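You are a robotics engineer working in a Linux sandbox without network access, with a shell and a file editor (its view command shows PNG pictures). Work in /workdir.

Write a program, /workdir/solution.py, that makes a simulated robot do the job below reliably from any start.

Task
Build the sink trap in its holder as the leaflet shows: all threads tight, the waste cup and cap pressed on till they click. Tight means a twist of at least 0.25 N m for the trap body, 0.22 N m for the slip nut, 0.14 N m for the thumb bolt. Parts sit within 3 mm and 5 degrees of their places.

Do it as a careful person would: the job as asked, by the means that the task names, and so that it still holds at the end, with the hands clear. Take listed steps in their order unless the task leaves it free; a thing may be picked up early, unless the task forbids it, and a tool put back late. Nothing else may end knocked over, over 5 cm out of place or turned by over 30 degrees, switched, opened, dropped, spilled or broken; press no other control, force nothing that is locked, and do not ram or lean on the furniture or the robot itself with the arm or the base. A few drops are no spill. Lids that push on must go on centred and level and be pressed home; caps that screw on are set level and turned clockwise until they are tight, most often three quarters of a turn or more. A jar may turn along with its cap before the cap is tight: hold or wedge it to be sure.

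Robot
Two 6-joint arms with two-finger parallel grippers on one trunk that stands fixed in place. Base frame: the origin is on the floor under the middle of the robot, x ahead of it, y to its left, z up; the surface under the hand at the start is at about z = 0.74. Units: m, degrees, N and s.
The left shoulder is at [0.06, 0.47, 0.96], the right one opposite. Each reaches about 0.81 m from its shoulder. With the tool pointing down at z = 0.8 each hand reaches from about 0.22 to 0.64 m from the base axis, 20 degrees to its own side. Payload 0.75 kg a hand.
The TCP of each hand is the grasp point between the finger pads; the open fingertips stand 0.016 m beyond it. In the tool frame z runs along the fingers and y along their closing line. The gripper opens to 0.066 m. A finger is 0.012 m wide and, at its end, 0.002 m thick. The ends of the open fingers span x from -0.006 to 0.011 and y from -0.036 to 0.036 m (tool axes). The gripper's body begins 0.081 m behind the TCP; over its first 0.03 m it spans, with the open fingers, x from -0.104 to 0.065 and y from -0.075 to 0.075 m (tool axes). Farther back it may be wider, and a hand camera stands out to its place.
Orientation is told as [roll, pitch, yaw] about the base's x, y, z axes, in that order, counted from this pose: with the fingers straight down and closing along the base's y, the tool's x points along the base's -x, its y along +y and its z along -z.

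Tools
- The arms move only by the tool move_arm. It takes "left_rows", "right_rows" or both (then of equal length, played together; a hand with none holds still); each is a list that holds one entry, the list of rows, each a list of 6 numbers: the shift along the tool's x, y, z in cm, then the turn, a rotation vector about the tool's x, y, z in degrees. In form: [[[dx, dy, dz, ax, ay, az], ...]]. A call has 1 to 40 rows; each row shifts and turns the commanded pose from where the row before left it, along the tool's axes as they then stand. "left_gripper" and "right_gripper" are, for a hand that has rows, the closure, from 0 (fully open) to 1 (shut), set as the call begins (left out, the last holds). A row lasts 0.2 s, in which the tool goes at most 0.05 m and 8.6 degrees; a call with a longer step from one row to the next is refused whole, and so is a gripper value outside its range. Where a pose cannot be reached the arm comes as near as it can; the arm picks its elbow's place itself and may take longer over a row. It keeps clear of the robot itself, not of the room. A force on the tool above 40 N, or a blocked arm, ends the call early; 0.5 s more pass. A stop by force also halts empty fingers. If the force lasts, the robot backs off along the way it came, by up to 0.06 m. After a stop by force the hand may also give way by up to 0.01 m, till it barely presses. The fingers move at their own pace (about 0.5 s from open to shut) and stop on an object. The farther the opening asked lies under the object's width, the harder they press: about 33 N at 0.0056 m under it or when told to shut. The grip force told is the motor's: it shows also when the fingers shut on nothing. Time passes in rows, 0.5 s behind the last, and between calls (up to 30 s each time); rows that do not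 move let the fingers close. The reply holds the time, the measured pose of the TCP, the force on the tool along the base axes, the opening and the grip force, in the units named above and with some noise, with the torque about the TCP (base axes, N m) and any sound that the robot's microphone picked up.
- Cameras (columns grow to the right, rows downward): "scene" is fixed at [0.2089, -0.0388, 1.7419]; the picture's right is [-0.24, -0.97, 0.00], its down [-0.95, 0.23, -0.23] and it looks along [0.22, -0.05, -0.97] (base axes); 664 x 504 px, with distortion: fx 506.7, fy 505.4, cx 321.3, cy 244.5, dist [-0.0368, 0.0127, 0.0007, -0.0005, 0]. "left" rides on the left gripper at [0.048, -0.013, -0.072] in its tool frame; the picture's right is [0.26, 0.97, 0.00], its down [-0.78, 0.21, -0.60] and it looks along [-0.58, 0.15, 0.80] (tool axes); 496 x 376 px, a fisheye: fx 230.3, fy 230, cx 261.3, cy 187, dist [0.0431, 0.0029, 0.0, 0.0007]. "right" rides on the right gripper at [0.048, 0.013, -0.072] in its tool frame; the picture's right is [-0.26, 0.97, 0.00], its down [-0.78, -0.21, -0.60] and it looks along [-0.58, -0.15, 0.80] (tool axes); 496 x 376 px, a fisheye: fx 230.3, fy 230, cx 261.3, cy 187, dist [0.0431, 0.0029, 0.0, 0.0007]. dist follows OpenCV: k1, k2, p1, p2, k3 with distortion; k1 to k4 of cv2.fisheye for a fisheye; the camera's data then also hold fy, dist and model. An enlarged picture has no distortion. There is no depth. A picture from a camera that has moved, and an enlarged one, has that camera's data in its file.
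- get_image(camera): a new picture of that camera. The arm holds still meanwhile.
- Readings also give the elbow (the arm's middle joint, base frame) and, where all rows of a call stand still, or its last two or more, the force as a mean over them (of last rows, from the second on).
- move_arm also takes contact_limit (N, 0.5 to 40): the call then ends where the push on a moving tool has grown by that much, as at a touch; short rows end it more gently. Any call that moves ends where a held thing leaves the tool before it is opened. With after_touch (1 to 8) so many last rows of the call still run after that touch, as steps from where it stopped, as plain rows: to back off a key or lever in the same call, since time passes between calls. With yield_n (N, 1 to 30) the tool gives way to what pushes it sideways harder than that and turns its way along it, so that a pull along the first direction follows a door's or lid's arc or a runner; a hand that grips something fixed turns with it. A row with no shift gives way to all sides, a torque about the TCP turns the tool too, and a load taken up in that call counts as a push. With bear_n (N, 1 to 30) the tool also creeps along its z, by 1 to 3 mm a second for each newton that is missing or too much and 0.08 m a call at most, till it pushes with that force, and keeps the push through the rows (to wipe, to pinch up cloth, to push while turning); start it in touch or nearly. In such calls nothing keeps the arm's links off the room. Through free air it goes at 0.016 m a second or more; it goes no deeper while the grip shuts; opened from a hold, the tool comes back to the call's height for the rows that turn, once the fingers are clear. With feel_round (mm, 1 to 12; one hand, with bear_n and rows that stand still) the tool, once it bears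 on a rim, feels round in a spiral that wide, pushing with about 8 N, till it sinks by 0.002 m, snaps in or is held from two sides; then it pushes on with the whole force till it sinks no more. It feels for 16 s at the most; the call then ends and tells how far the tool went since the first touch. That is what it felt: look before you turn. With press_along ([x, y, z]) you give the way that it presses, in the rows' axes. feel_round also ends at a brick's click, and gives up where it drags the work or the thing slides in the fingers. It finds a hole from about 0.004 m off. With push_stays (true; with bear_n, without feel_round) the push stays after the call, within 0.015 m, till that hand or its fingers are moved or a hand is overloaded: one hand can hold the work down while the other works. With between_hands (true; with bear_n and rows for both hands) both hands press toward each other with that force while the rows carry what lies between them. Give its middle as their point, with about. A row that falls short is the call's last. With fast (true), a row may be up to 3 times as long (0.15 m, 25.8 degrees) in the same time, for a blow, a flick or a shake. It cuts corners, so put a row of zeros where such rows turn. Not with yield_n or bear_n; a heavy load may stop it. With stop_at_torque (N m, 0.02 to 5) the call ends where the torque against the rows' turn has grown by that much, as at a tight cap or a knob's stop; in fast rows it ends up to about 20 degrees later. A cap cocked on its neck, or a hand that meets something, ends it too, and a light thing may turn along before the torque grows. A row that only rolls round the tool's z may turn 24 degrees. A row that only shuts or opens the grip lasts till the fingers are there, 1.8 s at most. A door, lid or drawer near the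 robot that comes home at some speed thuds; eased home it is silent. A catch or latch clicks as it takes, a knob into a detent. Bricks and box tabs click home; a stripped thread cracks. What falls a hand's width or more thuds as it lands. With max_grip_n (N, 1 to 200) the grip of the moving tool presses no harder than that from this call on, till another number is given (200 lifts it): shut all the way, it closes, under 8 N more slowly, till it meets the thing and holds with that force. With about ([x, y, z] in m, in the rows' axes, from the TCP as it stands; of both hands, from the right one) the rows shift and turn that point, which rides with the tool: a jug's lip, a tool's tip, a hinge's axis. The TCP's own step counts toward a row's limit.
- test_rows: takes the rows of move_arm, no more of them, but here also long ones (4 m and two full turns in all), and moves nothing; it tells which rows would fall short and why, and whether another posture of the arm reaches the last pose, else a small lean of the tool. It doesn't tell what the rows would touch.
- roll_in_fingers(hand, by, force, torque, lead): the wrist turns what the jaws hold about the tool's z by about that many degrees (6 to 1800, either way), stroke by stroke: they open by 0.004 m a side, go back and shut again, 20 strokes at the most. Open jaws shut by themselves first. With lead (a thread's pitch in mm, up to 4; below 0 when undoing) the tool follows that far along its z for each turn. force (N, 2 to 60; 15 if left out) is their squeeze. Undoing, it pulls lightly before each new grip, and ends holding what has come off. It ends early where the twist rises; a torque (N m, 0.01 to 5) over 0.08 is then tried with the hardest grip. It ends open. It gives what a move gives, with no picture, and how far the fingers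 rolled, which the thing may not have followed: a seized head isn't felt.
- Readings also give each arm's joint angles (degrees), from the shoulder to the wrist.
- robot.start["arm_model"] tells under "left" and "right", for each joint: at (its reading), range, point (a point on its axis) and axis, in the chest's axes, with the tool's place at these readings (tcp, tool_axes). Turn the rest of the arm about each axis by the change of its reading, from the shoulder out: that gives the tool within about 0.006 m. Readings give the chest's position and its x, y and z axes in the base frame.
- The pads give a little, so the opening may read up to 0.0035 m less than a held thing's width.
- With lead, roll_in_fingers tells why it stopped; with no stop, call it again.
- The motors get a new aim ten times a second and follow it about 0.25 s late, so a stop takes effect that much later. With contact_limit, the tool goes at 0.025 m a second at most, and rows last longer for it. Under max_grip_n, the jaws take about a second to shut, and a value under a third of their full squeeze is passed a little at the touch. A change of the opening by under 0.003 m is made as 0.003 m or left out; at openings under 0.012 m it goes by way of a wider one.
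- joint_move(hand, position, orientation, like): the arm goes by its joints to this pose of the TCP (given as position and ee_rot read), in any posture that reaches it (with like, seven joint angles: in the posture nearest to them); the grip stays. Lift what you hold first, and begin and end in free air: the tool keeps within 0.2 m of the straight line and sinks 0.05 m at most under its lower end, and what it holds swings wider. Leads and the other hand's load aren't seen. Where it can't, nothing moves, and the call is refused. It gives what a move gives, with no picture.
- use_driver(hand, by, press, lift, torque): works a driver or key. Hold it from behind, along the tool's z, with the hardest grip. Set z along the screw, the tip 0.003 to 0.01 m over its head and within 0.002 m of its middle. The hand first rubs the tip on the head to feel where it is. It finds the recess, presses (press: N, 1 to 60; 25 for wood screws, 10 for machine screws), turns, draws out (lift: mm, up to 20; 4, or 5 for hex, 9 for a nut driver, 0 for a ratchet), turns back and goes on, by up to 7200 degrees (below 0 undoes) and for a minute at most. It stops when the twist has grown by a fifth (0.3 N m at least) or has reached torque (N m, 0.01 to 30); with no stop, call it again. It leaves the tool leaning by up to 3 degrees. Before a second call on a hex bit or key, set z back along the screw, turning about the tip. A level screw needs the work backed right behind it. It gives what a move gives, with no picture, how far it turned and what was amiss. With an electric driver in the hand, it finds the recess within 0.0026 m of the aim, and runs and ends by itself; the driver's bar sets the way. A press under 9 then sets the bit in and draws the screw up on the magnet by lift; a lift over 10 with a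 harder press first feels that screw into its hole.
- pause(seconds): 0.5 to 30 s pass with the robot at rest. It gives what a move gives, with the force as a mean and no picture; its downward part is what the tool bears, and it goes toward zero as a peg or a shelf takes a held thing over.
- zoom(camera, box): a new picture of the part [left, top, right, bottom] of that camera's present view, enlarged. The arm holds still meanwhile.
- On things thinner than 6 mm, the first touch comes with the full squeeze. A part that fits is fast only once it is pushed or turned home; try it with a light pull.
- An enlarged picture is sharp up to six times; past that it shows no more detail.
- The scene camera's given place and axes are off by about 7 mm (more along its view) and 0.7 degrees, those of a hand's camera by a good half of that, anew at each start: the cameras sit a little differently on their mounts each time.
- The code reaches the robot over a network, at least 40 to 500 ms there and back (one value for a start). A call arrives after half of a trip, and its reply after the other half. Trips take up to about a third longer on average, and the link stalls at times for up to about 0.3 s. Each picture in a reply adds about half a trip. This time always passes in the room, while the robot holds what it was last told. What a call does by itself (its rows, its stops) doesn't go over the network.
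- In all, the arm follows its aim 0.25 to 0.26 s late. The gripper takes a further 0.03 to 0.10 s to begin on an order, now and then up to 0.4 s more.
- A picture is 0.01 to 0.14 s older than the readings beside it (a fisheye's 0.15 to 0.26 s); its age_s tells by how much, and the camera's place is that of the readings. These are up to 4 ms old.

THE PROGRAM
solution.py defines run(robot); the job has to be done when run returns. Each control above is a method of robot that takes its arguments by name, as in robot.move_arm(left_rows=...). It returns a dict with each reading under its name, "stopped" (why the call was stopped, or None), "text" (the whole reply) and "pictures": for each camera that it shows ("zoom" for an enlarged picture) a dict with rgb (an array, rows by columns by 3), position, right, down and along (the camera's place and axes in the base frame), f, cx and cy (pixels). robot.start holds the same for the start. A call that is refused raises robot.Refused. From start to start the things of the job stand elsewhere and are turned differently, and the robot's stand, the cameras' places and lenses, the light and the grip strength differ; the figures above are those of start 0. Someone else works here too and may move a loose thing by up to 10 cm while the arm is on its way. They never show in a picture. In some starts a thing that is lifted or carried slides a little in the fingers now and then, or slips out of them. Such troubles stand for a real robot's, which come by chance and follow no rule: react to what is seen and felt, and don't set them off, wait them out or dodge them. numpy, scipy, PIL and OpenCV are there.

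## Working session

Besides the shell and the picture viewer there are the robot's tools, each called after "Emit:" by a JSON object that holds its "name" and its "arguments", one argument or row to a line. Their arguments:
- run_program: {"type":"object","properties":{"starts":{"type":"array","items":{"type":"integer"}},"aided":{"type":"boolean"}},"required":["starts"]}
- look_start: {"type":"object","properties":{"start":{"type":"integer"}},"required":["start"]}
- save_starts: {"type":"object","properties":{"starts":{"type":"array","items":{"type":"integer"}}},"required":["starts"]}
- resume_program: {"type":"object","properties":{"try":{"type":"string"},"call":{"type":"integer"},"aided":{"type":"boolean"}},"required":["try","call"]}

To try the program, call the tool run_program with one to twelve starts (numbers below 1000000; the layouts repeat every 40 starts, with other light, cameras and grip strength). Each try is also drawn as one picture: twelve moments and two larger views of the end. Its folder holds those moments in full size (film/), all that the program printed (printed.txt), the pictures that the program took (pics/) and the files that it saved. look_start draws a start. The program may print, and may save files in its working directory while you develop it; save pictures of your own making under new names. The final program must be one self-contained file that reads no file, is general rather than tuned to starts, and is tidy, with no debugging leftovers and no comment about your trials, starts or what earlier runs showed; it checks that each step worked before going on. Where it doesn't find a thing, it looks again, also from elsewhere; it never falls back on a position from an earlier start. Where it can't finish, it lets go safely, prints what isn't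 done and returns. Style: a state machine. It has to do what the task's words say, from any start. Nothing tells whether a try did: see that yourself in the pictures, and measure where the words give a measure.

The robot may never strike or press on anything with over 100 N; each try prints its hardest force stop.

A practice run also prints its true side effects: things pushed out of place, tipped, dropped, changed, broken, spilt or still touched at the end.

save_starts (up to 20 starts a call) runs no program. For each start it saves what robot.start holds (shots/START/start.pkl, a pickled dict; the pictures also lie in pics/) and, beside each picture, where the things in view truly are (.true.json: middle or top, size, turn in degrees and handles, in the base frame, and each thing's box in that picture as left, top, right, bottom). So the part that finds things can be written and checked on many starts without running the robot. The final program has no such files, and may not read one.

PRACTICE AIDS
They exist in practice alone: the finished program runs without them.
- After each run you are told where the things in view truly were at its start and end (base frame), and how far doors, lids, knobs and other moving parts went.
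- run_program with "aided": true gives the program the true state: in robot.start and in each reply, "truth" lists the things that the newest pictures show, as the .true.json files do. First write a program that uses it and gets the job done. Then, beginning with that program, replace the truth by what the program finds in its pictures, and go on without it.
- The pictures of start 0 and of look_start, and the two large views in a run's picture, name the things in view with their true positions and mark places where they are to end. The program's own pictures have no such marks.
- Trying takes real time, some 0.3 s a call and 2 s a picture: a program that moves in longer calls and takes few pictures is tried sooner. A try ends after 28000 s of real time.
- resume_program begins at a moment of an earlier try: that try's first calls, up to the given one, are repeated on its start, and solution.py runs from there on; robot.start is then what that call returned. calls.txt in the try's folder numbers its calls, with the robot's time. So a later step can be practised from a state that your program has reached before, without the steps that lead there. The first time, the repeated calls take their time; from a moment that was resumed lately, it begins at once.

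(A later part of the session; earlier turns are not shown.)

Emit:
{"name": "run_program", "arguments": {
  "starts": [280,281,282,283,284,285,286,289,290,294,295,298],
  "aided": true
}}

```text
start 280: the program ran to its end; ended at 1867 s after 804 calls; force stops 0; side effects: none; picture: runs/046_start280/film.png
truly, at the start (base frame, m): sediment cup middle [0.553, 0.01, 0.776], turned -90.0 degrees; sealing ring middle [0.458, 0.01, 0.757], turned -90.0 degrees; dip tube middle [0.344, -0.081, 0.795], turned 86.0 degrees; red washer middle [0.345, -0.011, 0.751], turned -48.0 degrees; sealing ring middle [0.458, -0.24, 0.757], turned -90.0 degrees; waste strainer middle [0.533, -0.368, 0.756], turned 129.0 degrees; trap body middle [0.526, 0.102, 0.776], turned 51.0 degrees; slip nut middle [0.34, -0.161, 0.758], turned 0.0 degrees; waste cup middle [0.553, -0.24, 0.768], turned -90.0 degrees; thumb bolt middle [0.318, 0.16, 0.75], turned 129.0 degrees; waste cap middle [0.363, -0.291, 0.755], turned 10.0 degrees; blue work board middle [0.468, -0.115, 0.751], turned -90.0 degrees; trap holder middle [0.503, -0.115, 0.762], turned -90.0 degrees
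truly, at the end (base frame, m): sediment cup middle [0.503, -0.114, 0.786], turned 179.0 degrees; sealing ring middle [0.502, -0.114, 0.804], turned -66.0 degrees; dip tube middle [0.504, -0.114, 0.886], turned -166.0 degrees; red washer middle [0.504, -0.114, 0.877], turned -163.0 degrees; sealing ring middle [0.504, -0.114, 0.959], turned -55.0 degrees; waste strainer middle [0.504, -0.114, 0.955], turned -168.0 degrees; trap body middle [0.488, -0.114, 0.84], turned -92.0 degrees; slip nut middle [0.503, -0.114, 0.875], turned -124.0 degrees; waste cup middle [0.504, -0.114, 0.94], turned 155.0 degrees; thumb bolt middle [0.504, -0.114, 0.958], turned -2.0 degrees; waste cap middle [0.504, -0.114, 0.977], turned -75.0 degrees
The sink trap is built.

start 281: the program ran to its end; ended at 537 s after 187 calls; force stops 0; side effects: none; picture: runs/046_start281/film.png
truly, at the start (base frame, m): sediment cup middle [0.553, 0.11, 0.776], turned -90.0 degrees; sealing ring middle [0.458, 0.11, 0.757], turned -90.0 degrees; dip tube middle [0.439, 0.196, 0.795], turned -115.0 degrees; red washer middle [0.344, 0.243, 0.751], turned -177.0 degrees; sealing ring middle [0.458, -0.14, 0.757], turned -90.0 degrees; waste strainer middle [0.515, -0.238, 0.756], turned -28.0 degrees; trap body middle [0.524, 0.205, 0.776], turned 43.0 degrees; slip nut middle [0.345, 0.034, 0.758], turned -172.0 degrees; waste cup middle [0.553, -0.14, 0.768], turned -90.0 degrees; thumb bolt middle [0.357, -0.187, 0.758], turned 112.0 degrees; waste cap middle [0.382, -0.267, 0.755], turned 19.0 degrees; blue work board middle [0.468, -0.015, 0.751], turned -90.0 degrees; trap holder middle [0.503, -0.015, 0.762], turned -90.0 degrees
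truly, at the end (base frame, m): sediment cup middle [0.504, -0.015, 0.786], turned -90.0 degrees; sealing ring middle [0.504, -0.015, 0.804], turned -144.0 degrees; dip tube middle [0.439, 0.196, 0.795], turned -115.0 degrees; red washer middle [0.344, 0.243, 0.751], turned -177.0 degrees; sealing ring middle [0.458, -0.14, 0.757], turned -90.0 degrees; waste strainer middle [0.515, -0.238, 0.756], turned -28.0 degrees; trap body middle [0.524, 0.205, 0.776], turned 43.0 degrees; slip nut middle [0.345, 0.034, 0.758], turned -172.0 degrees; waste cup middle [0.553, -0.14, 0.768], turned -90.0 degrees; thumb bolt middle [0.356, -0.19, 0.758], turned -120.0 degrees; waste cap middle [0.382, -0.267, 0.755], turned 19.0 degrees
trap body: no hand can take it from where it lies
trap body: no hand can take it from where it lies
trap body: no hand can take it from where it lies
trap body: no hand can take it from where it lies
trap body: no hand can take it from where it lies
trap body: no hand can take it from where it lies
trap body: no hand can take it from where it lies
trap body: no hand can take it from where it lies
trap body: no hand can take it from where it lies
trap body: no hand can take it from where it lies

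start 282: the program ran to its end; ended at 1902 s after 909 calls; force stops 0; side effects: none; picture: runs/046_start282/film.png
truly, at the start (base frame, m): sediment cup middle [0.603, 0.11, 0.776], turned -90.0 degrees; sealing ring middle [0.508, 0.11, 0.757], turned -90.0 degrees; dip tube middle [0.396, 0.191, 0.795], turned 28.0 degrees; red washer middle [0.394, -0.062, 0.751], turned 34.0 degrees; sealing ring middle [0.508, -0.14, 0.757], turned -90.0 degrees; waste strainer middle [0.599, -0.272, 0.756], turned 28.0 degrees; trap body middle [0.588, 0.205, 0.782], turned -90.0 degrees; slip nut middle [0.405, 0.048, 0.758], turned -118.0 degrees; waste cup middle [0.603, -0.14, 0.768], turned -90.0 degrees; thumb bolt middle [0.381, -0.158, 0.758], turned 16.0 degrees; waste cap middle [0.369, -0.27, 0.753], turned -83.0 degrees; blue work board middle [0.518, -0.015, 0.751], turned -90.0 degrees; trap holder middle [0.553, -0.015, 0.762], turned -90.0 degrees
truly, at the end (base frame, m): sediment cup middle [0.552, -0.016, 0.786], turned -180.0 degrees; sealing ring middle [0.552, -0.016, 0.804], turned -155.0 degrees; dip tube middle [0.553, -0.015, 0.886], turned 111.0 degrees; red washer middle [0.552, -0.016, 0.877], turned -73.0 degrees; sealing ring middle [0.553, -0.015, 0.959], turned -39.0 degrees; waste strainer middle [0.552, -0.016, 0.955], turned 151.0 degrees; trap body middle [0.537, -0.016, 0.84], turned -89.0 degrees; slip nut middle [0.552, -0.016, 0.875], turned -90.0 degrees; waste cup middle [0.553, -0.015, 0.94], turned -125.0 degrees; thumb bolt middle [0.553, -0.015, 0.958], turned -94.0 degrees; waste cap middle [0.553, -0.015, 0.977], turned -172.0 degrees
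thumb bolt: the fingers closed to 24 mm on it
The sink trap is built.

start 283: the program ran to its end; ended at 1687 s after 844 calls; force stops 0; side effects: none; picture: runs/046_start283/film.png
truly, at the start (base frame, m): sediment cup middle [0.553, 0.06, 0.776], turned -90.0 degrees; sealing ring middle [0.458, 0.06, 0.757], turned -90.0 degrees; dip tube middle [0.441, 0.171, 0.795], turned 176.0 degrees; red washer middle [0.316, 0.168, 0.748], turned 48.0 degrees; sealing ring middle [0.458, -0.19, 0.757], turned -90.0 degrees; waste strainer middle [0.533, -0.312, 0.756], turned 176.0 degrees; trap body middle [0.538, 0.155, 0.782], turned -90.0 degrees; slip nut middle [0.317, -0.054, 0.756], turned -147.0 degrees; waste cup middle [0.553, -0.19, 0.768], turned -90.0 degrees; thumb bolt middle [0.384, 0.205, 0.756], turned 74.0 degrees; waste cap middle [0.339, -0.203, 0.755], turned 50.0 degrees; blue work board middle [0.468, -0.065, 0.751], turned -90.0 degrees; trap holder middle [0.503, -0.065, 0.762], turned -90.0 degrees
truly, at the end (base frame, m): sediment cup middle [0.504, -0.065, 0.786], turned 180.0 degrees; sealing ring middle [0.577, -0.056, 0.758], turned -40.0 degrees; dip tube middle [0.504, -0.065, 0.886], turned 60.0 degrees; red washer middle [0.504, -0.065, 0.877], turned -39.0 degrees; sealing ring middle [0.505, -0.065, 0.959], turned -42.0 degrees; waste strainer middle [0.504, -0.066, 0.955], turned 131.0 degrees; trap body middle [0.489, -0.067, 0.84], turned -84.0 degrees; slip nut middle [0.504, -0.065, 0.875], turned 118.0 degrees; waste cup middle [0.504, -0.065, 0.94], turned -159.0 degrees; thumb bolt middle [0.504, -0.065, 0.958], turned 146.0 degrees; waste cap middle [0.504, -0.065, 0.977], turned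 -32.0 degrees
lower sealing ring: the right arm was stopped: stopped in row 8 (right hand): the held thing left the tool; the commanded pose is now the measured one
lower sealing ring: it is nowhere to be seen
lower sealing ring: it is nowhere to be seen
trap body: it is not where it was
The sink trap is built.

start 284: the program ran to its end; ended at 1460 s after 800 calls; force stops 0; side effects: none; picture: runs/046_start284/film.png
truly, at the start (base frame, m): sediment cup middle [0.553, 0.11, 0.776], turned -90.0 degrees; sealing ring middle [0.458, 0.11, 0.757], turned -90.0 degrees; dip tube middle [0.338, 0.184, 0.795], turned -66.0 degrees; red washer middle [0.377, 0.082, 0.751], turned 8.0 degrees; sealing ring middle [0.458, -0.14, 0.757], turned -90.0 degrees; waste strainer middle [0.554, -0.291, 0.754], turned 92.0 degrees; trap body middle [0.538, 0.205, 0.782], turned -90.0 degrees; slip nut middle [0.324, -0.06, 0.757], turned -32.0 degrees; waste cup middle [0.553, -0.14, 0.768], turned -90.0 degrees; thumb bolt middle [0.402, -0.028, 0.758], turned 80.0 degrees; waste cap middle [0.372, -0.243, 0.755], turned -166.0 degrees; blue work board middle [0.468, -0.015, 0.751], turned -90.0 degrees; trap holder middle [0.503, -0.015, 0.762], turned -90.0 degrees
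truly, at the end (base frame, m): sediment cup middle [0.502, -0.016, 0.786], turned 180.0 degrees; sealing ring middle [0.503, -0.016, 0.804], turned -175.0 degrees; dip tube middle [0.503, -0.016, 0.886], turned -11.0 degrees; red washer middle [0.503, -0.016, 0.877], turned 15.0 degrees; sealing ring middle [0.503, -0.015, 0.959], turned -43.0 degrees; waste strainer middle [0.503, -0.017, 0.955], turned 180.0 degrees; trap body middle [0.487, -0.016, 0.84], turned -90.0 degrees; slip nut middle [0.502, -0.016, 0.875], turned -137.0 degrees; waste cup middle [0.503, -0.016, 0.94], turned -133.0 degrees; thumb bolt middle [0.503, -0.016, 0.958], turned -120.0 degrees; waste cap middle [0.503, -0.016, 0.977], turned 141.0 degrees
The sink trap is built.

start 285: the program ran to its end; ended at 1544 s after 790 calls; force stops 0; side effects: none; picture: runs/046_start285/film.png
truly, at the start (base frame, m): sediment cup middle [0.553, 0.11, 0.776], turned -90.0 degrees; sealing ring middle [0.458, 0.11, 0.757], turned -90.0 degrees; dip tube middle [0.459, 0.206, 0.795], turned 100.0 degrees; red washer middle [0.332, 0.241, 0.749], turned 121.0 degrees; sealing ring middle [0.458, -0.14, 0.757], turned -90.0 degrees; waste strainer middle [0.542, -0.261, 0.756], turned -112.0 degrees; trap body middle [0.628, 0.264, 0.768], turned 17.0 degrees; slip nut middle [0.313, -0.171, 0.755], turned -21.0 degrees; waste cup middle [0.568, -0.138, 0.768], turned 134.0 degrees; thumb bolt middle [0.431, 0.265, 0.75], turned 29.0 degrees; waste cap middle [0.384, -0.092, 0.755], turned -15.0 degrees; blue work board middle [0.468, -0.015, 0.751], turned -90.0 degrees; trap holder middle [0.503, -0.015, 0.762], turned -90.0 degrees
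truly, at the end (base frame, m): sediment cup middle [0.504, -0.015, 0.786], turned 180.0 degrees; sealing ring middle [0.504, -0.014, 0.804], turned -143.0 degrees; dip tube middle [0.504, -0.015, 0.886], turned -174.0 degrees; red washer middle [0.504, -0.015, 0.877], turned -90.0 degrees; sealing ring middle [0.504, -0.016, 0.959], turned -129.0 degrees; waste strainer middle [0.504, -0.016, 0.955], turned -179.0 degrees; trap body middle [0.489, -0.015, 0.84], turned -91.0 degrees; slip nut middle [0.504, -0.015, 0.875], turned -106.0 degrees; waste cup middle [0.504, -0.015, 0.94], turned 94.0 degrees; thumb bolt middle [0.504, -0.015, 0.958], turned -3.0 degrees; waste cap middle [0.504, -0.015, 0.977], turned -112.0 degrees
upper sealing ring: the right arm was stopped: stopped in row 3 (right hand): the held thing left the tool; the commanded pose is now the measured one
The sink trap is built.

start 286: the program ran to its end; ended at 1442 s after 744 calls; force stops 0; side effects: none; picture: runs/046_start286/film.png
truly, at the start (base frame, m): sediment cup middle [0.484, 0.078, 0.776], turned 6.0 degrees; sealing ring middle [0.408, 0.06, 0.757], turned -90.0 degrees; dip tube middle [0.372, 0.155, 0.795], turned -94.0 degrees; red washer middle [0.271, 0.097, 0.749], turned -129.0 degrees; sealing ring middle [0.408, -0.19, 0.757], turned -90.0 degrees; waste strainer middle [0.473, -0.293, 0.756], turned -146.0 degrees; trap body middle [0.496, 0.182, 0.776], turned -30.0 degrees; slip nut middle [0.309, -0.012, 0.758], turned 47.0 degrees; waste cup middle [0.503, -0.19, 0.768], turned -90.0 degrees; thumb bolt middle [0.289, -0.334, 0.758], turned -18.0 degrees; waste cap middle [0.342, -0.211, 0.755], turned -172.0 degrees; trap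 holder middle [0.453, -0.065, 0.762], turned -90.0 degrees; blue work board middle [0.418, -0.065, 0.751], turned -90.0 degrees; sink trap leaflet middle [0.687, 0.006, 0.873], turned -86.0 degrees
truly, at the end (base frame, m): sediment cup middle [0.453, -0.065, 0.786], turned -90.0 degrees; sealing ring middle [0.452, -0.065, 0.804], turned 3.0 degrees; dip tube middle [0.454, -0.066, 0.886], turned -70.0 degrees; red washer middle [0.454, -0.065, 0.877], turned 86.0 degrees; sealing ring middle [0.453, -0.066, 0.959], turned -73.0 degrees; waste strainer middle [0.454, -0.067, 0.955], turned 109.0 degrees; trap body middle [0.438, -0.065, 0.84], turned -90.0 degrees; slip nut middle [0.453, -0.065, 0.875], turned 118.0 degrees; waste cup middle [0.454, -0.066, 0.94], turned 137.0 degrees; thumb bolt middle [0.454, -0.066, 0.958], turned -31.0 degrees; waste cap middle [0.454, -0.066, 0.977], turned 75.0 degrees
The sink trap is built.

start 289: the program ran to its end; ended at 1591 s after 753 calls; force stops 0; side effects: none; picture: runs/046_start289/film.png
truly, at the start (base frame, m): sediment cup middle [0.503, 0.06, 0.776], turned -90.0 degrees; sealing ring middle [0.408, 0.06, 0.757], turned -90.0 degrees; dip tube middle [0.303, -0.026, 0.795], turned 100.0 degrees; red washer middle [0.318, 0.065, 0.751], turned -90.0 degrees; sealing ring middle [0.408, -0.19, 0.757], turned -90.0 degrees; waste strainer middle [0.502, -0.3, 0.756], turned -139.0 degrees; trap body middle [0.49, 0.188, 0.776], turned 67.0 degrees; slip nut middle [0.294, 0.145, 0.758], turned -89.0 degrees; waste cup middle [0.503, -0.19, 0.768], turned -90.0 degrees; thumb bolt middle [0.285, -0.108, 0.758], turned 4.0 degrees; waste cap middle [0.418, -0.293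, 0.755], turned 47.0 degrees; trap holder middle [0.453, -0.065, 0.762], turned -90.0 degrees; blue work board middle [0.418, -0.065, 0.751], turned -90.0 degrees; sink trap leaflet middle [0.691, -0.108, 0.873], turned -94.0 degrees
truly, at the end (base frame, m): sediment cup middle [0.454, -0.065, 0.786], turned 180.0 degrees; sealing ring middle [0.455, -0.064, 0.804], turned -150.0 degrees; dip tube middle [0.454, -0.066, 0.886], turned -21.0 degrees; red washer middle [0.454, -0.065, 0.877], turned -55.0 degrees; sealing ring middle [0.454, -0.065, 0.959], turned 144.0 degrees; waste strainer middle [0.454, -0.065, 0.955], turned 105.0 degrees; trap body middle [0.439, -0.065, 0.84], turned -90.0 degrees; slip nut middle [0.454, -0.065, 0.875], turned -90.0 degrees; waste cup middle [0.454, -0.066, 0.94], turned -102.0 degrees; thumb bolt middle [0.454, -0.066, 0.958], turned -117.0 degrees; waste cap middle [0.454, -0.066, 0.977], turned 34.0 degrees
The sink trap is built.

start 290: the program ran to its end; ended at 1519 s after 827 calls; force stops 0; side effects: none; picture: runs/046_start290/film.png
truly, at the start (base frame, m): sediment cup middle [0.503, 0.06, 0.776], turned -90.0 degrees; sealing ring middle [0.408, 0.06, 0.757], turned -90.0 degrees; dip tube middle [0.282, -0.102, 0.795], turned -84.0 degrees; red washer middle [0.267, 0.045, 0.749], turned 61.0 degrees; sealing ring middle [0.408, -0.19, 0.757], turned -90.0 degrees; waste strainer middle [0.48, -0.295, 0.756], turned 45.0 degrees; trap body middle [0.475, 0.155, 0.776], turned -58.0 degrees; slip nut middle [0.323, -0.02, 0.758], turned -90.0 degrees; waste cup middle [0.503, -0.19, 0.768], turned -90.0 degrees; thumb bolt middle [0.339, 0.134, 0.758], turned 89.0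 degrees; waste cap middle [0.324, -0.25, 0.755], turned -169.0 degrees; blue work board middle [0.418, -0.065, 0.751], turned -90.0 degrees; trap holder middle [0.453, -0.065, 0.762], turned -90.0 degrees; sink trap leaflet middle [0.686, 0.01, 0.873], turned -89.0 degrees
truly, at the end (base frame, m): sediment cup middle [0.453, -0.065, 0.786], turned -90.0 degrees; sealing ring middle [0.454, -0.065, 0.804], turned 175.0 degrees; dip tube middle [0.452, -0.066, 0.886], turned 110.0 degrees; red washer middle [0.452, -0.065, 0.877], turned -90.0 degrees; sealing ring middle [0.452, -0.065, 0.959], turned -61.0 degrees; waste strainer middle [0.453, -0.066, 0.955], turned 115.0 degrees; trap body middle [0.438, -0.065, 0.84], turned -90.0 degrees; slip nut middle [0.453, -0.065, 0.875], turned -107.0 degrees; waste cup middle [0.452, -0.066, 0.94], turned 147.0 degrees; thumb bolt middle [0.452, -0.066, 0.958], turned 159.0 degrees; waste cap middle [0.452, -0.066, 0.977], turned 111.0 degrees
slip nut: it is not where it was
The sink trap is built.

start 294: the program ran to its end; ended at 1780 s after 829 calls; force stops 0; side effects: none; picture: runs/046_start294/film.png
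truly, at the start (base frame, m): sediment cup middle [0.553, 0.01, 0.776], turned -90.0 degrees; sealing ring middle [0.458, 0.01, 0.757], turned -90.0 degrees; dip tube middle [0.357, 0.217, 0.756], turned 179.0 degrees; red washer middle [0.407, 0.09, 0.751], turned -84.0 degrees; sealing ring middle [0.458, -0.24, 0.757], turned -90.0 degrees; waste strainer middle [0.57, -0.366, 0.756], turned -33.0 degrees; trap body middle [0.562, 0.137, 0.776], turned 127.0 degrees; slip nut middle [0.361, -0.237, 0.758], turned 75.0 degrees; waste cup middle [0.553, -0.24, 0.768], turned -90.0 degrees; thumb bolt middle [0.435, 0.153, 0.758], turned 36.0 degrees; waste cap middle [0.366, -0.391, 0.752], turned -180.0 degrees; trap holder middle [0.503, -0.115, 0.762], turned -90.0 degrees; blue work board middle [0.468, -0.115, 0.751], turned -90.0 degrees; sink trap leaflet middle [0.742, -0.218, 0.873], turned -87.0 degrees
truly, at the end (base frame, m): sediment cup middle [0.504, -0.114, 0.786], turned 180.0 degrees; sealing ring middle [0.503, -0.114, 0.804], turned 158.0 degrees; dip tube middle [0.503, -0.114, 0.886], turned 2.0 degrees; red washer middle [0.503, -0.114, 0.877], turned -166.0 degrees; sealing ring middle [0.504, -0.114, 0.959], turned -108.0 degrees; waste strainer middle [0.502, -0.115, 0.955], turned -47.0 degrees; trap body middle [0.489, -0.114, 0.84], turned -89.0 degrees; slip nut middle [0.504, -0.114, 0.875], turned -28.0 degrees; waste cup middle [0.503, -0.114, 0.94], turned 143.0 degrees; thumb bolt middle [0.503, -0.114, 0.958], turned 66.0 degrees; waste cap middle [0.503, -0.114, 0.977], turned 152.0 degrees
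thumb bolt: the right arm was stopped: stopped in row 8 (right hand): the held thing left the tool; the commanded pose is now the measured one
The sink trap is built.

start 295: the program ran to its end; ended at 1453 s after 739 calls; force stops 0; side effects: none; picture: runs/046_start295/film.png
truly, at the start (base frame, m): sediment cup middle [0.503, 0.06, 0.776], turned -90.0 degrees; sealing ring middle [0.408, 0.06, 0.757], turned -90.0 degrees; dip tube middle [0.375, 0.169, 0.795], turned 75.0 degrees; red washer middle [0.288, 0.127, 0.751], turned -78.0 degrees; sealing ring middle [0.408, -0.19, 0.757], turned -90.0 degrees; waste strainer middle [0.518, -0.296, 0.756], turned -113.0 degrees; trap body middle [0.49, 0.183, 0.773], turned -140.0 degrees; slip nut middle [0.329, 0.034, 0.758], turned 76.0 degrees; waste cup middle [0.528, -0.193, 0.768], turned 4.0 degrees; thumb bolt middle [0.278, -0.207, 0.758], turned -53.0 degrees; waste cap middle [0.426, -0.311, 0.755], turned 13.0 degrees; trap holder middle [0.453, -0.065, 0.762], turned -90.0 degrees; blue work board middle [0.418, -0.065, 0.751], turned -90.0 degrees; sink trap leaflet middle [0.696, 0.033, 0.873], turned -87.0 degrees
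truly, at the end (base frame, m): sediment cup middle [0.454, -0.064, 0.786], turned -90.0 degrees; sealing ring middle [0.454, -0.063, 0.804], turned 174.0 degrees; dip tube middle [0.453, -0.065, 0.886], turned 124.0 degrees; red washer middle [0.454, -0.064, 0.877], turned -115.0 degrees; sealing ring middle [0.454, -0.065, 0.959], turned 11.0 degrees; waste strainer middle [0.453, -0.065, 0.955], turned -83.0 degrees; trap body middle [0.439, -0.064, 0.84], turned -90.0 degrees; slip nut middle [0.454, -0.064, 0.875], turned 73.0 degrees; waste cup middle [0.453, -0.065, 0.94], turned -107.0 degrees; thumb bolt middle [0.453, -0.065, 0.958], turned -39.0 degrees; waste cap middle [0.453, -0.065, 0.977], turned 143.0 degrees
The sink trap is built.

start 298: the program ran to its end; ended at 1557 s after 787 calls; force stops 0; side effects: none; picture: runs/046_start298/film.png
truly, at the start (base frame, m): sediment cup middle [0.558, 0.14, 0.776], turned 77.0 degrees; sealing ring middle [0.458, 0.11, 0.757], turned -90.0 degrees; dip tube middle [0.402, 0.319, 0.756], turned -178.0 degrees; red washer middle [0.323, 0.173, 0.75], turned -78.0 degrees; sealing ring middle [0.458, -0.14, 0.757], turned -90.0 degrees; waste strainer middle [0.53, -0.285, 0.755], turned -92.0 degrees; trap body middle [0.549, 0.265, 0.773], turned 74.0 degrees; slip nut middle [0.346, 0.238, 0.758], turned 91.0 degrees; waste cup middle [0.566, -0.2, 0.768], turned -125.0 degrees; thumb bolt middle [0.318, -0.129, 0.75], turned 98.0 degrees; waste cap middle [0.326, -0.294, 0.752], turned -38.0 degrees; blue work board middle [0.468, -0.015, 0.751], turned -90.0 degrees; trap holder middle [0.503, -0.015, 0.762], turned -90.0 degrees
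truly, at the end (base frame, m): sediment cup middle [0.502, -0.015, 0.786], turned 0.0 degrees; sealing ring middle [0.502, -0.015, 0.804], turned -167.0 degrees; dip tube middle [0.502, -0.015, 0.886], turned -11.0 degrees; red washer middle [0.502, -0.016, 0.877], turned 21.0 degrees; sealing ring middle [0.503, -0.015, 0.959], turned -44.0 degrees; waste strainer middle [0.502, -0.016, 0.955], turned -18.0 degrees; trap body middle [0.487, -0.015, 0.84], turned -90.0 degrees; slip nut middle [0.502, -0.015, 0.875], turned -15.0 degrees; waste cup middle [0.502, -0.015, 0.94], turned 179.0 degrees; thumb bolt middle [0.502, -0.015, 0.958], turned -43.0 degrees; waste cap middle [0.502, -0.015, 0.977], turned 88.0 degrees
trap body: it is not where it was
The sink trap is built.
```

```bash
cd /workdir; grep -c Traceback runs/046*/out.txt | tr '\n' ' '; echo; grep -v "glide#" runs/046_start281/out.txt | sed -n '1,200p' | grep -A28 -m1 "plan \[trap body" | cut -c1-150; grep -B2 -A14 "^survey" runs/046_start281/out.txt | head -24 | cut -c1-150
```

```text
runs/046_start280/out.txt:0 runs/046_start281/out.txt:0 runs/046_start282/out.txt:0 runs/046_start283/out.txt:0 runs/046_start284/out.txt:0 runs/046_start285/out.txt:0 runs/046_start286/out.txt:0 runs/046_start289/out.txt:0 runs/046_start290/out.txt:0 runs/046_start294/out.txt:0 runs/046_start295/out.txt:0 runs/046_start298/out.txt:0 
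plan [trap body] call 71 t171.7 real 443 cpu 46
## trap body: no hand can take it from where it lies
recover [trap body] call 71 t171.7 real 449 cpu 52
survey [trap body] call 71 t171.7 real 449 cpu 52
    travel#72 l 1 to[ 60. -25. 115.   0.  90.   0.] off[-0.1 -0.8  0.4 -0.1 -0.1 -0.1]
    trap body err[-0.5 -0.2 -0.2] tilt 90/90
    dip tube err[-0.  -0.   0.8] tilt 0/0
    red washer err[ 0.  -0.2  0.5] tilt 0/0
    slip nut err[ 0.2 -0.5 -0.1] tilt 1/0
    waste cup err[ 0.1 -0.3  0.8] tilt 0/0
    upper sealing ring err[ 0.  -0.3  0.3] tilt 0/0
    waste strainer err[ 0.2 -1.1  0.4] tilt 0/0
    thumb bolt err[ 0.8  1.9 -0.3] tilt 90/90
    waste cap err[ 0.1 -0.5 -0.2] tilt 0/0
plan [trap body] call 81 t187.1 real 501 cpu 55
## trap body: no hand can take it from where it lies
recover [trap body] call 81 t187.1 real 511 cpu 61
survey [trap body] call 81 t187.1 real 511 cpu 61
    trap body MISSING
    dip tube err[-0.   0.   0.8] tilt 0/0
    red washer err[ 0.1 -0.1  0.5] tilt 0/0
    slip nut err[ 0.2 -0.5 -0.1] tilt 1/0
    waste cup err[ 0.1 -0.3  0.8] tilt 0/0
    upper sealing ring err[-0.  -0.3  0.3] tilt 0/0
    waste strainer err[ 0.2 -1.1  0.4] tilt 0/0
    thumb bolt err[ 0.8  1.9 -0.3] tilt 90/90
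    waste cap err[ 0.1 -0.4 -0.2] tilt 0/0
plan [trap body] call 90 t187.1 real 555 cpu 64
inspect [trap body] call 90 t187.1 real 555 cpu 64
prepare [sediment cup] call 0 t0.0 real 0 cpu 0
survey [sediment cup] call 4 t5.0 real 13 cpu 0
    travel#5 l 1 to[ 60. -25. 115.   0.  90.   0.] off[-0.1 -0.5  0.2 -0.1 -0.2  0. ]
    travel#6 r 1 to[ -9.  -9. 106.   2.  73. -10.] off[ 0.  -0.2  0.1 -0.2 -0.1  0.1]
    sediment cup err[ 0.4 -0.6 -0.3] tilt 0/0
    lower sealing ring err[ 0.   0.1  0.4] tilt 0/0
    trap body err[-0.5 -0.2 -0.2] tilt 90/90
    dip tube err[-0.   0.   0.8] tilt 0/0
    red washer err[ 0.1 -0.1  0.5] tilt 0/0
    slip nut err[ 0.2 -0.5 -0.1] tilt 1/0
    waste cup err[ 0.1 -0.3  0.8] tilt 0/0
    upper sealing ring err[ 0.  -0.2  0.3] tilt 0/0
    waste strainer err[ 0.3 -1.1  0.4] tilt 0/0
    thumb bolt err[-0.2 -1.1 -0.3] tilt 90/90
    waste cap err[ 0.1 -0.4 -0.2] tilt 0/0
plan [sediment cup] call 16 t11.7 real 109 cpu 39
--
## trap body: no hand can take it from where it lies
recover [trap body] call 71 t171.7 real 449 cpu 52
survey [trap body] call 71 t171.7 real 449 cpu 52
    travel#72 l 1 to[ 60. -25. 115.   0.  90.   0.] off[-0.1 -0.8  0.4 -0.1 -0.1 -0.1]
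    trap body err[-0.5 -0.2 -0.2] tilt 90/90
    dip tube err[-0.  -0.   0.8] tilt 0/0
    red washer err[ 0.  -0.2  0.5] tilt 0/0
```

```bash
cd /workdir; awk '/^plan \[lower/{p=1} /^plan \[trap body/{if(p)exit} p' runs/046_start283/out.txt | grep -v "^    [a-z ]* err" | cut -c1-170
```

```text
plan [lower sealing ring] call 47 t106.4 real 274 cpu 33
  pick right 36 cost 0.0 at [ 462.7   60.2  755.4] tilt 0 
take [lower sealing ring] call 47 t106.4 real 275 cpu 33
    travel#48 l 1 to[  9.  -9. 106.  -2.  73.  10.] off[-0.1 -0.1  0.1 -0.2  0.1  0.3]
    travel#49 r 2 to[ 56.  44.  75. -29.  34.  48.] off[-0.1 -0.1  0.   0.2  0.2 -0.1]
  look10 r q0.82 st0.85 d0.2° [-0.5  0.  -1.1] focus0.87 [ 0.7  0.2 -0.3] 0° err[ 0.8  0.1 -0. ] tilt 0/0 0.3s
    glide#51 z36.7 [ 1.2 -0.7  1. ] 0.3° F[ 0.7  0.7 -1.4]
  look11 r q0.81 st0.79 d0.1° [ 0.2  0.1  0. ] focus0.88 [ 0.  -0.1  0. ] 0° err[ 0.8  0.  -0. ] tilt 0/0 0.2s
    glide#53 z23.3 [ 0.6 -1.2  0.6] 0.2° F[-1.2 -2.4  0.4]
    glide#54 z14.3 [ 0.6 -0.4  1.3] 0.3° F[-1.3 -1.3 -0.2]
    squeeze#55 w2.2 gf26.8
    glide#56 z38.6 [-0.3 -1.9 -8.7] 0.7° F[ 1.5  3.5 -1.3]
   load12 q0.82 w2.2 [-1.5  0.  -1.1] [ 2.4 -0.8 -1.6] err[ 0.4  0.  -0. ] tilt 1/1
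insert [lower sealing ring] call 57 t129.8 real 324 cpu 34
   STOP 58 move_arm ["right joints allow a turn about the tool's z of: [110.0, -230.0]", 'stopped in row 8 (right hand): the held thing left the tool; the commanded pose 
## lower sealing ring: the right arm was stopped: stopped in row 8 (right hand): the held thing left the tool; the commanded pose is now the measured one
recover [lower sealing ring] call 59 t133.0 real 333 cpu 34
    glide#61 z169.6 [-0.6  0.3 -4.4] 0.2° F[ 2.   0.6 -0.7]
survey [lower sealing ring] call 61 t137.0 real 339 cpu 34
    travel#62 r 1 to[ -9.  -9. 106.   2.  73. -10.] off[ 0.1 -0.3  0.4 -0.2 -0.4  0.1]
    lower sealing ring MISSING
plan [lower sealing ring] call 68 t141.7 real 365 cpu 38
inspect [lower sealing ring] call 68 t141.7 real 365 cpu 38
    travel#69 r 1 to[ 50.  33.  82. -27.  44.  52.] off[-0.1  0.5 -0.1  0.1 -0.1 -0.3]
  look13 r q0.85 st0.85 d0.2° [-0.7 -0.1  0.7] focus0.74 [ 1.  -0.4  0.6] 1° err[-28.   -0.3  12.5] tilt 1/76 0.3s
    travel#71 r 1 to[ 50.  33.  80. -26.  46.  51.] off[ 0.1  0.1  0.  -0.4  0.   0.5]
  look14 r q0.84 st0.85 d0.1° [-0.4  0.3  0.3] focus0.73 [-0.2 -0.6  0.5] 4° err[-28.4  -0.7  12.5] tilt 5/76 0.3s
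    travel#73 r 1 to[ 49.  34.  80. -26.  45.  50.] off[ 0.2 -0.1 -0.1  0.2  0.1 -0.1]
  look15 r q0.85 st0.84 d0.1° [ 0.1 -0.1  0.1] focus0.78 [ 1.6  0.5 -2.7] 6° err[-26.5   0.2   9.2] tilt 6/76 0.2s
search [lower sealing ring] call 74 t155.2 real 391 cpu 39
    travel#75 r 1 to[ -9.  -9. 106.   2.  73. -10.] off[-0.  -0.1  0.2  0.  -0.2 -0. ]
    travel#76 l 1 to[-33.  22. 100. -37.  39.  68.] off[-0.   0.  -0.  -0.2  0.2 -0.3]
    travel#78 l 1 to[  9.  -9. 106.  -2.  73.  10.] off[ 0.1 -0.1  0.1 -0.1 -0.1  0.4]
    travel#79 r 1 to[ 33.  26.  94. -19.  33.  33.] off[-0.  -0.1  0.1  0.1  0.3 -0.1]
    travel#81 r 1 to[ -9.  -9. 106.   2.  73. -10.] off[-0.1 -0.2  0.2  0.1 -0.1 -0.2]
    travel#82 l 1 to[-46.  39.  71.  22.  44. -44.] off[-0.1  0.  -0.3 -0.5  0.3  0.3]
    travel#84 l 1 to[  9.  -9. 106.  -2.  73.  10.] off[-0.2 -0.1  0.2 -0.1 -0.1 -0.2]
    travel#85 r 1 to[  19.   17.  109.   40.   59. -109.] off[ 0.2  0.2 -0.1 -0.1  0.   0.1]
    travel#87 r 1 to[ -9.  -9. 106.   2.  73. -10.] off[-0.   0.1 -0.1 -0.2  0.3 -0. ]
    travel#88 l 1 to[-35.  39.  72. -33.  78. 111.] off[-0.  -0.3  0.4 -0.   0.  -0.1]
    travel#90 l 1 to[  9.  -9. 106.  -2.  73.  10.] off[ 0.3  0.2 -0.1 -0.   0.1  0.4]
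    travel#91 r 1 to[ 23.  23. 101. -34.  38.  63.] off[-0.1 -0.2  0.   0.1 -0.1  0.2]
    travel#94 r 1 to[ -13.   -5.  141.   44.   53. -118.] off[-0.2 -0.1 -0.1 -0.   0.2 -0.2]
    travel#96 r 1 to[ -9.  -9. 106.   2.  73. -10.] off[-0.  -0.1  0.2  0.2 -0.2 -0.2]
    travel#97 l 1 to[-35.  29.  89.  33.  45. -70.] off[-0.   0.  -0.1 -0.3 -0.   0.1]
    travel#99 l 1 to[-54.  -3. 139.  48.  34. -92.] off[-0.2 -0.5 -0.2 -1.1  0.   1.2]
## lower sealing ring: it is nowhere to be seen
recover [lower sealing ring] call 100 t253.9 real 586 cpu 51
survey [lower sealing ring] call 100 t253.9 real 586 cpu 51
    travel#101 l 1 to[  9.  -9. 106.  -2.  73.  10.] off[ 0.1  0.3 -0.1  0.3 -0.  -0.4]
    lower sealing ring MISSING
plan [lower sealing ring] call 110 t260.8 real 620 cpu 54
inspect [lower sealing ring] call 110 t260.8 real 620 cpu 54
    travel#111 r 1 to[ 48.  31.  86. -27.  42.  51.] off[ 0.2  0.1 -0.3  0.   0.1 -0.1]
  look25 r q0.85 st0.85 d0.1° [ 0.1  0.3  0.1] focus0.73 [ 0.8  0.2 -0.2] 2° err[-27.3  -0.1  11.7] tilt 2/76 0.2s
    travel#113 r 1 to[ 50.  34.  81. -27.  44.  52.] off[-0.  -0.1  0.1 -0.1 -0.   0.3]
  look26 r q0.84 st0.85 d0.0° [ 0.2 -0.1 -0.1] focus0.72 [-0.4 -0.1  0.2] 4° err[-28.1  -0.3  12.2] tilt 4/76 0.2s
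    travel#115 r 1 to[ 49.  30.  87. -28.  42.  52.] off[-0.1  0.3  0.  -0.  -0.   0.3]
  look27 r q0.86 st0.85 d0.1° [-0.5 -0.1 -0.1] focus0.76 [ 1.1  0.1 -1.1] 4° err[-26.7  -0.2  11. ] tilt 4/76 0.3s
search [lower sealing ring] call 116 t275.0 real 650 cpu 56
    travel#117 r 1 to[ -9.  -9. 106.   2.  73. -10.] off[ 0.  -0.3  0.4 -0.2 -0.3  0.2]
    travel#118 l 1 to[-33.  22. 100. -37.  39.  68.] off[ 0.1  0.   0.3  0.6  0.1 -0.8]
    travel#120 l 1 to[  9.  -9. 106.  -2.  73.  10.] off[-0.   0.   0.2 -0.  -0.   0.2]
    travel#121 r 1 to[ 33.  25.  96. -20.  32.  33.] off[ 0.1  0.   0.2 -0.2 -0.   0.6]
    travel#123 r 1 to[ -9.  -9. 106.   2.  73. -10.] off[-0.4 -0.1  0.1  0.3 -0.  -0.4]
    travel#124 l 1 to[-33.  42.  66. -11.  41.  18.] off[ 0.   0.1 -0.2 -0.1  0.3  0. ]
    travel#126 l 1 to[  9.  -9. 106.  -2.  73.  10.] off[-0.2 -0.1  0.1 -0.1 -0.1 -0.1]
    travel#127 r 1 to[ 69.  21. 103. -34.  69. 116.] off[ 0.2  0.3 -0.1  0.1  0.1  0. ]
    travel#129 r 1 to[ -9.  -9. 106.   2.  73. -10.] off[-0.2 -0.2  0.2  0.2  0.1 -0.1]
    travel#130 l 1 to[-32.  17. 110. -42.  51. 100.] off[-0.1  0.5  0.  -0.1 -0.1 -0.3]
    travel#132 l 1 to[  9.  -9. 106.  -2.  73.  10.] off[-0.2 -0.  -0.2  0.2 -0.1 -0.1]
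    travel#133 r 1 to[ 16.  22. 102. -31.  35.  55.] off[ 0.2  0.1  0.1 -0.1  0.1 -0.1]
    travel#135 r 1 to[ -28.   -2.  138.   44.   54. -118.] off[-0.  -0.1 -0.2  0.   0.2 -0.2]
    travel#137 r 1 to[ -9.  -9. 106.   2.  73. -10.] off[-0.  -0.1  0.3  0.  -0.2  0.2]
    travel#138 l 1 to[-29.  24.  97.  34.  39. -66.] off[ 0.1 -0.  -0.1 -0.3 -0.1  0.4]
    travel#140 l 1 to[ -61.   -2.  136.   40.   53. -118.] off[ 0.1 -0.5 -0.3 -0.5  0.1  1. ]
## lower sealing ring: it is nowhere to be seen
recover [lower sealing ring] call 141 t372.8 real 832 cpu 69
survey [lower sealing ring] call 141 t372.8 real 832 cpu 69
    travel#142 l 1 to[  9.  -9. 106.  -2.  73.  10.] off[ 0.1  0.2 -0.1  0.2  0.2 -0.3]
    lower sealing ring MISSING
plan [lower sealing ring] call 151 t380.2 real 864 cpu 73
inspect [lower sealing ring] call 151 t380.2 real 864 cpu 73
    travel#152 r 1 to[ 49.  36.  76. -25.  47.  48.] off[ 0.1 -0.3  0.4 -0.1 -0.1  0.2]
  look37 r q0.83 st0.83 d0.1° [ 0.4  0.6  0.5] focus0.72 [ 0.7 -0.4 -0.5] 2° err[-27.1  -0.8  11.4] tilt 2/76 0.3s
    travel#154 r 1 to[ 49.  32.  85. -27.  42.  52.] off[ 0.1  0.2  0.2 -0.4 -0.1  0.6]
  look38 r q0.85 st0.86 d0.2° [-0.1 -0.8 -0.7] focus0.74 [ 0.6  0.5 -1.9] 5° err[-27.1   0.1  10.1] tilt 5/76 0.3s
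    travel#156 r 1 to[ 48.  33.  86. -28.  40.  52.] off[ 0.2 -0.1 -0.2 -0.1  0.1  0.3]
  look39 r q0.85 st0.84 d0.1° [-0.3 -0.1 -0.3] focus0.80 [ 1.   0.2 -2.1] 7° err[-26.5   0.    9.9] tilt 7/76 0.2s
  sits True [  0.9   0.2  51.9] level 54.0 tilt 6.8
centre [lower sealing ring] call 157 t394.8 real 891 cpu 75
    travel#158 r 1 to[ 31.  44.  61.  29.  67. -75.] off[-0.  -0.1 -0.1  0.1  0.2 -0.3]
  look40 r q0.84 st0.81 d0.1° [-0.1  1.3  1.2] top err[-28.5   0.3  11.9] tilt 0/76 0.2s
    glide#160 z88.6 [-0.1 -0.4  1.8] 0.2° F[ 0.8 -0.3 -0.3]
  look41 r q0.82 st0.79 d0.1° [-0.1  0.3  0.3] top err[-28.6   0.3  12. ] tilt 0/76 0.1s
    glide#162 z73.9 [-0.  -1.2  1.2] 0.2° F[-4.  -3.1 -0.3]
    glide#163 z62.8 [ 0.6  0.4  0.7] 0.3° F[ 4.5  3.1  0.7]
    squeeze#164 w46.4 gf7.3
    glide#166 z56.6 [-0.7 -0.8 -5.5] 0.4° F[ 0.7  1.7 -1. ]
    glide#167 z58.2 [-1.2  0.9 -3.9] 0.3° F[ 0.7  0.6 -1.3]
    glide#168 z56.9 [-0.5 -0.6 -5.2] 0.4° F[ 3.4  2.5 -0.5]
    squeeze#169 w55.4 gf7.5
    glide#171 z62.9 [-0.9  1.2  0.8] 0.2° F[ 0.3 -0.2  0.5]
    glide#172 z63.6 [-0.5  0.9  1.5] 0.3° F[ 0.4  0.7  0.4]
    glide#173 z63.1 [-0.5  0.6  1. ] 0.3° F[ 0.5  1.8  0.1]
    squeeze#174 w46.4 gf5.3
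    glide#177 z111.6 [-1.3 -0.2 -5.3] 0.5° F[-1.2 -1.4 -2. ]
inspect [lower sealing ring] call 177 t437.2 real 968 cpu 76
  look42 r q0.84 st0.83 d0.3° [-0.1 -0.7 -0.3] focus0.71 [ 0.9 -0.8  0.2] 2° err[-39.6  -7.5  21.2] tilt 2/58 0.3s
  sits True [ 0.7 -0.6 54.2] level 54.0 tilt 1.9
tick_off [lower sealing ring] call 178 t437.2 real 971 cpu 76
## lower sealing ring: done
```

View /workdir/runs/046_start281/film.png

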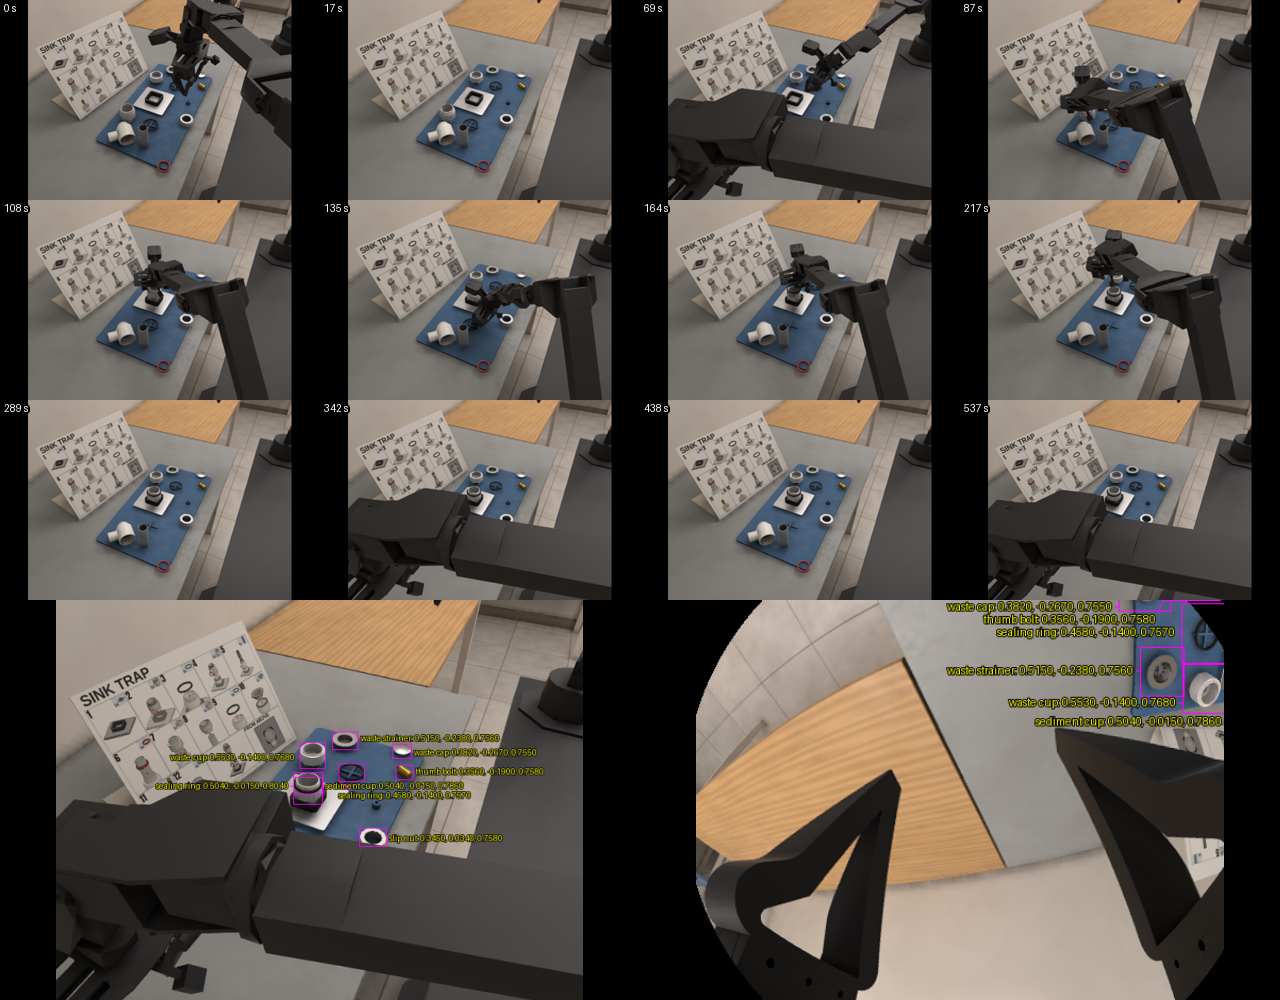

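```bash
cd /workdir; ls -t test | tr '\n' ' '; echo; grep -l "\.pick(" test/*.py; ls runs/046_start281/L/job* | head -20 | tr '\n' ' '; cat test/$(ls -t test | grep -i plan | head -1)
```

```text
refind.py sight.py trapq.py toppled.py loadseq.py sink.py sits.py p275.py sv3.py sv2.py sv1.py survey.py colour.py boardall.py board225.py takeq.py p217b.py p217.py boltturn.py false2.py false.py colours.py refit.py outlet4.py outlet3.py sits2.py outlet2.py outlet.py s21.py collect_trap.py skew.py tube2.py b19.py rivals.py cap.py board.py bolts.py b11.py b10.py plans.py loads2.py loads.py b9.py p31.py twists.py lint.py handfind.py sub.py replay.py calib.py crop.py common.py 
test/p275.py
test/plans.py
runs/046_start281/L/job100.pkl runs/046_start281/L/job110.pkl runs/046_start281/L/job119.pkl runs/046_start281/L/job128.pkl runs/046_start281/L/job138.pkl runs/046_start281/L/job148.pkl runs/046_start281/L/job157.pkl runs/046_start281/L/job16.pkl runs/046_start281/L/job166.pkl runs/046_start281/L/job176.pkl runs/046_start281/L/job186.pkl runs/046_start281/L/job31.pkl runs/046_start281/L/job44.pkl runs/046_start281/L/job45.pkl runs/046_start281/L/job57.pkl runs/046_start281/L/job70.pkl runs/046_start281/L/job71.pkl runs/046_start281/L/job81.pkl runs/046_start281/L/job90.pkl exec(open('/workdir/test/common.py').read())
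class FakeRobot:
    start=pickle.load(open('/workdir/shots/0/start.pkl','rb'))
class FakeArm(Arm):
    q=None
    joints=property(lambda s: Arm.joints.fget(s) if s.q is None else s.q)
def truth_world(s):
    T=TRUTH[s]; w=World(); c=T['trap holder']['centre']; w.board.pose=shift(c[0],c[1],BOARD_TOP); w.holder.pose=w.board.pose.copy()
    lf=T.get('sink trap leaflet'); w.leaflet.pose=w.board.pose@LEAFLET_PLACE
    if lf: w.leaflet.pose=shift(*lf['centre'][:2],.741)@rz((lf['yaw']+90)*DEG)@shift(-.0965)@ry(-63*DEG)
    rng=np.random.default_rng(s)
    for p in STEPS:
        if 'ring' in p.name: w.loose[p.name]=Thing(p.name,p.shape,w.board.pose@shift(-.045,.125 if 'lower' in p.name else -.125,.0075)); continue
        t=T[p.name]; ti=t['tilt']*DEG; m=np.array(t['centre'])
        if ti>1: R=rz(rng.uniform(0,7))@ry(ti)@rz(rng.choice([1,-1])*np.pi/2)
        elif ti>.05:
            l=m-w.board.pose[:3,3]; d=[abs(l[0]+.175),abs(l[1]+.265),abs(l[0]-.105),abs(l[1]-.265)]; R=rz(np.pi+np.argmin(d)*np.pi/2)@ry(ti)
        else: R=rz((t['yaw']-90)*DEG)
        w.loose[p.name]=Thing(p.name,p.shape,w.rested(p,shift(*m)@R@shift(-.0147*(p.sides==1),0,-p.height/2)))
    return w
if __name__=='__main__':
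  for s in map(int,sys.argv[1:]):
    w=truth_world(s); link=Link(FakeRobot); arms=[FakeArm(link,h) for h in SHOULDERS]; P=Planner(w,arms); out=[]; t0=time.process_time()
    for a in arms: a.q=parking(a,np.array([.2,0,1.7]))[0]; a.has_bearings=True
    for p in STEPS:
        txt=''; a=arms[0]; rest=a.q
        try:
            for n in range(3):
                k=P.pick(p,0,n); a=k.arm; held=inverse(k.pose)@k.tool; txt+=f'{a.side[0].upper()}{round((np.pi-tilt_of(held))/DEG)}'+('f' if held[2,0]>0 else '')
                if k.rest is None: break
                w.loose[p.name].pose=k.rest; txt+='>'+('lie' if tilt_of(k.rest)>1 else 'up')+'>'
            txt+=f':{k.cost:.1f}'; rest=a.q; r=P.route(a,a.solve(backed(k.tool,STAND_OFF))); txt+='v'*(len(r)-1)
            a.q=a.solve(raised(k.tool,.04)); a.load=Thing(p.name,p.shape,inverse(held)); del w.loose[p.name]
            sp,c=P.entering_costs(a,p,held[None],k.grip.width*MM); r=P.route(a,a.solve(w.axis()@shift(z=(p.mouth+30)*MM)@rz(sp[c.argmin()])@held)); txt+='w'*(len(r)-1)
            if p.sides==1 and c.argmin(): txt+='(off)'
            a.q=rest; a.load=None
        except Setback as e: txt+=f' !!{e}'; w.loose.pop(p.name,0); a.q=rest; a.load=None
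        w.put_in_trap(p,p.seat*MM,np.pi)
        try:
            if p.steadied: sw,h,held=P.steadying(p); txt+=f' H{round((np.pi-tilt_of(held))/DEG)}'+('f' if held[2,0]>0 else '')
            elif p.turns: sw=P.sweep(arms,p,p.grips[0])
            if p.turns: txt+=f' [{sw.arm.side[0].upper()}{sw.pitch/DEG:.0f}{"f"*(sw.flip>0)} {sw.span/DEG:.0f} {sw.cost:.1f}]'
        except Setback as e: txt+=f' !!{e}'
        out.append(p.name.split()[-1][:3]+' '+txt)
    print(s,(w.board.pose[:2,3]*100).round().astype(int),f'{time.process_time()-t0:.0f}s','|'.join(out),flush=True)
```

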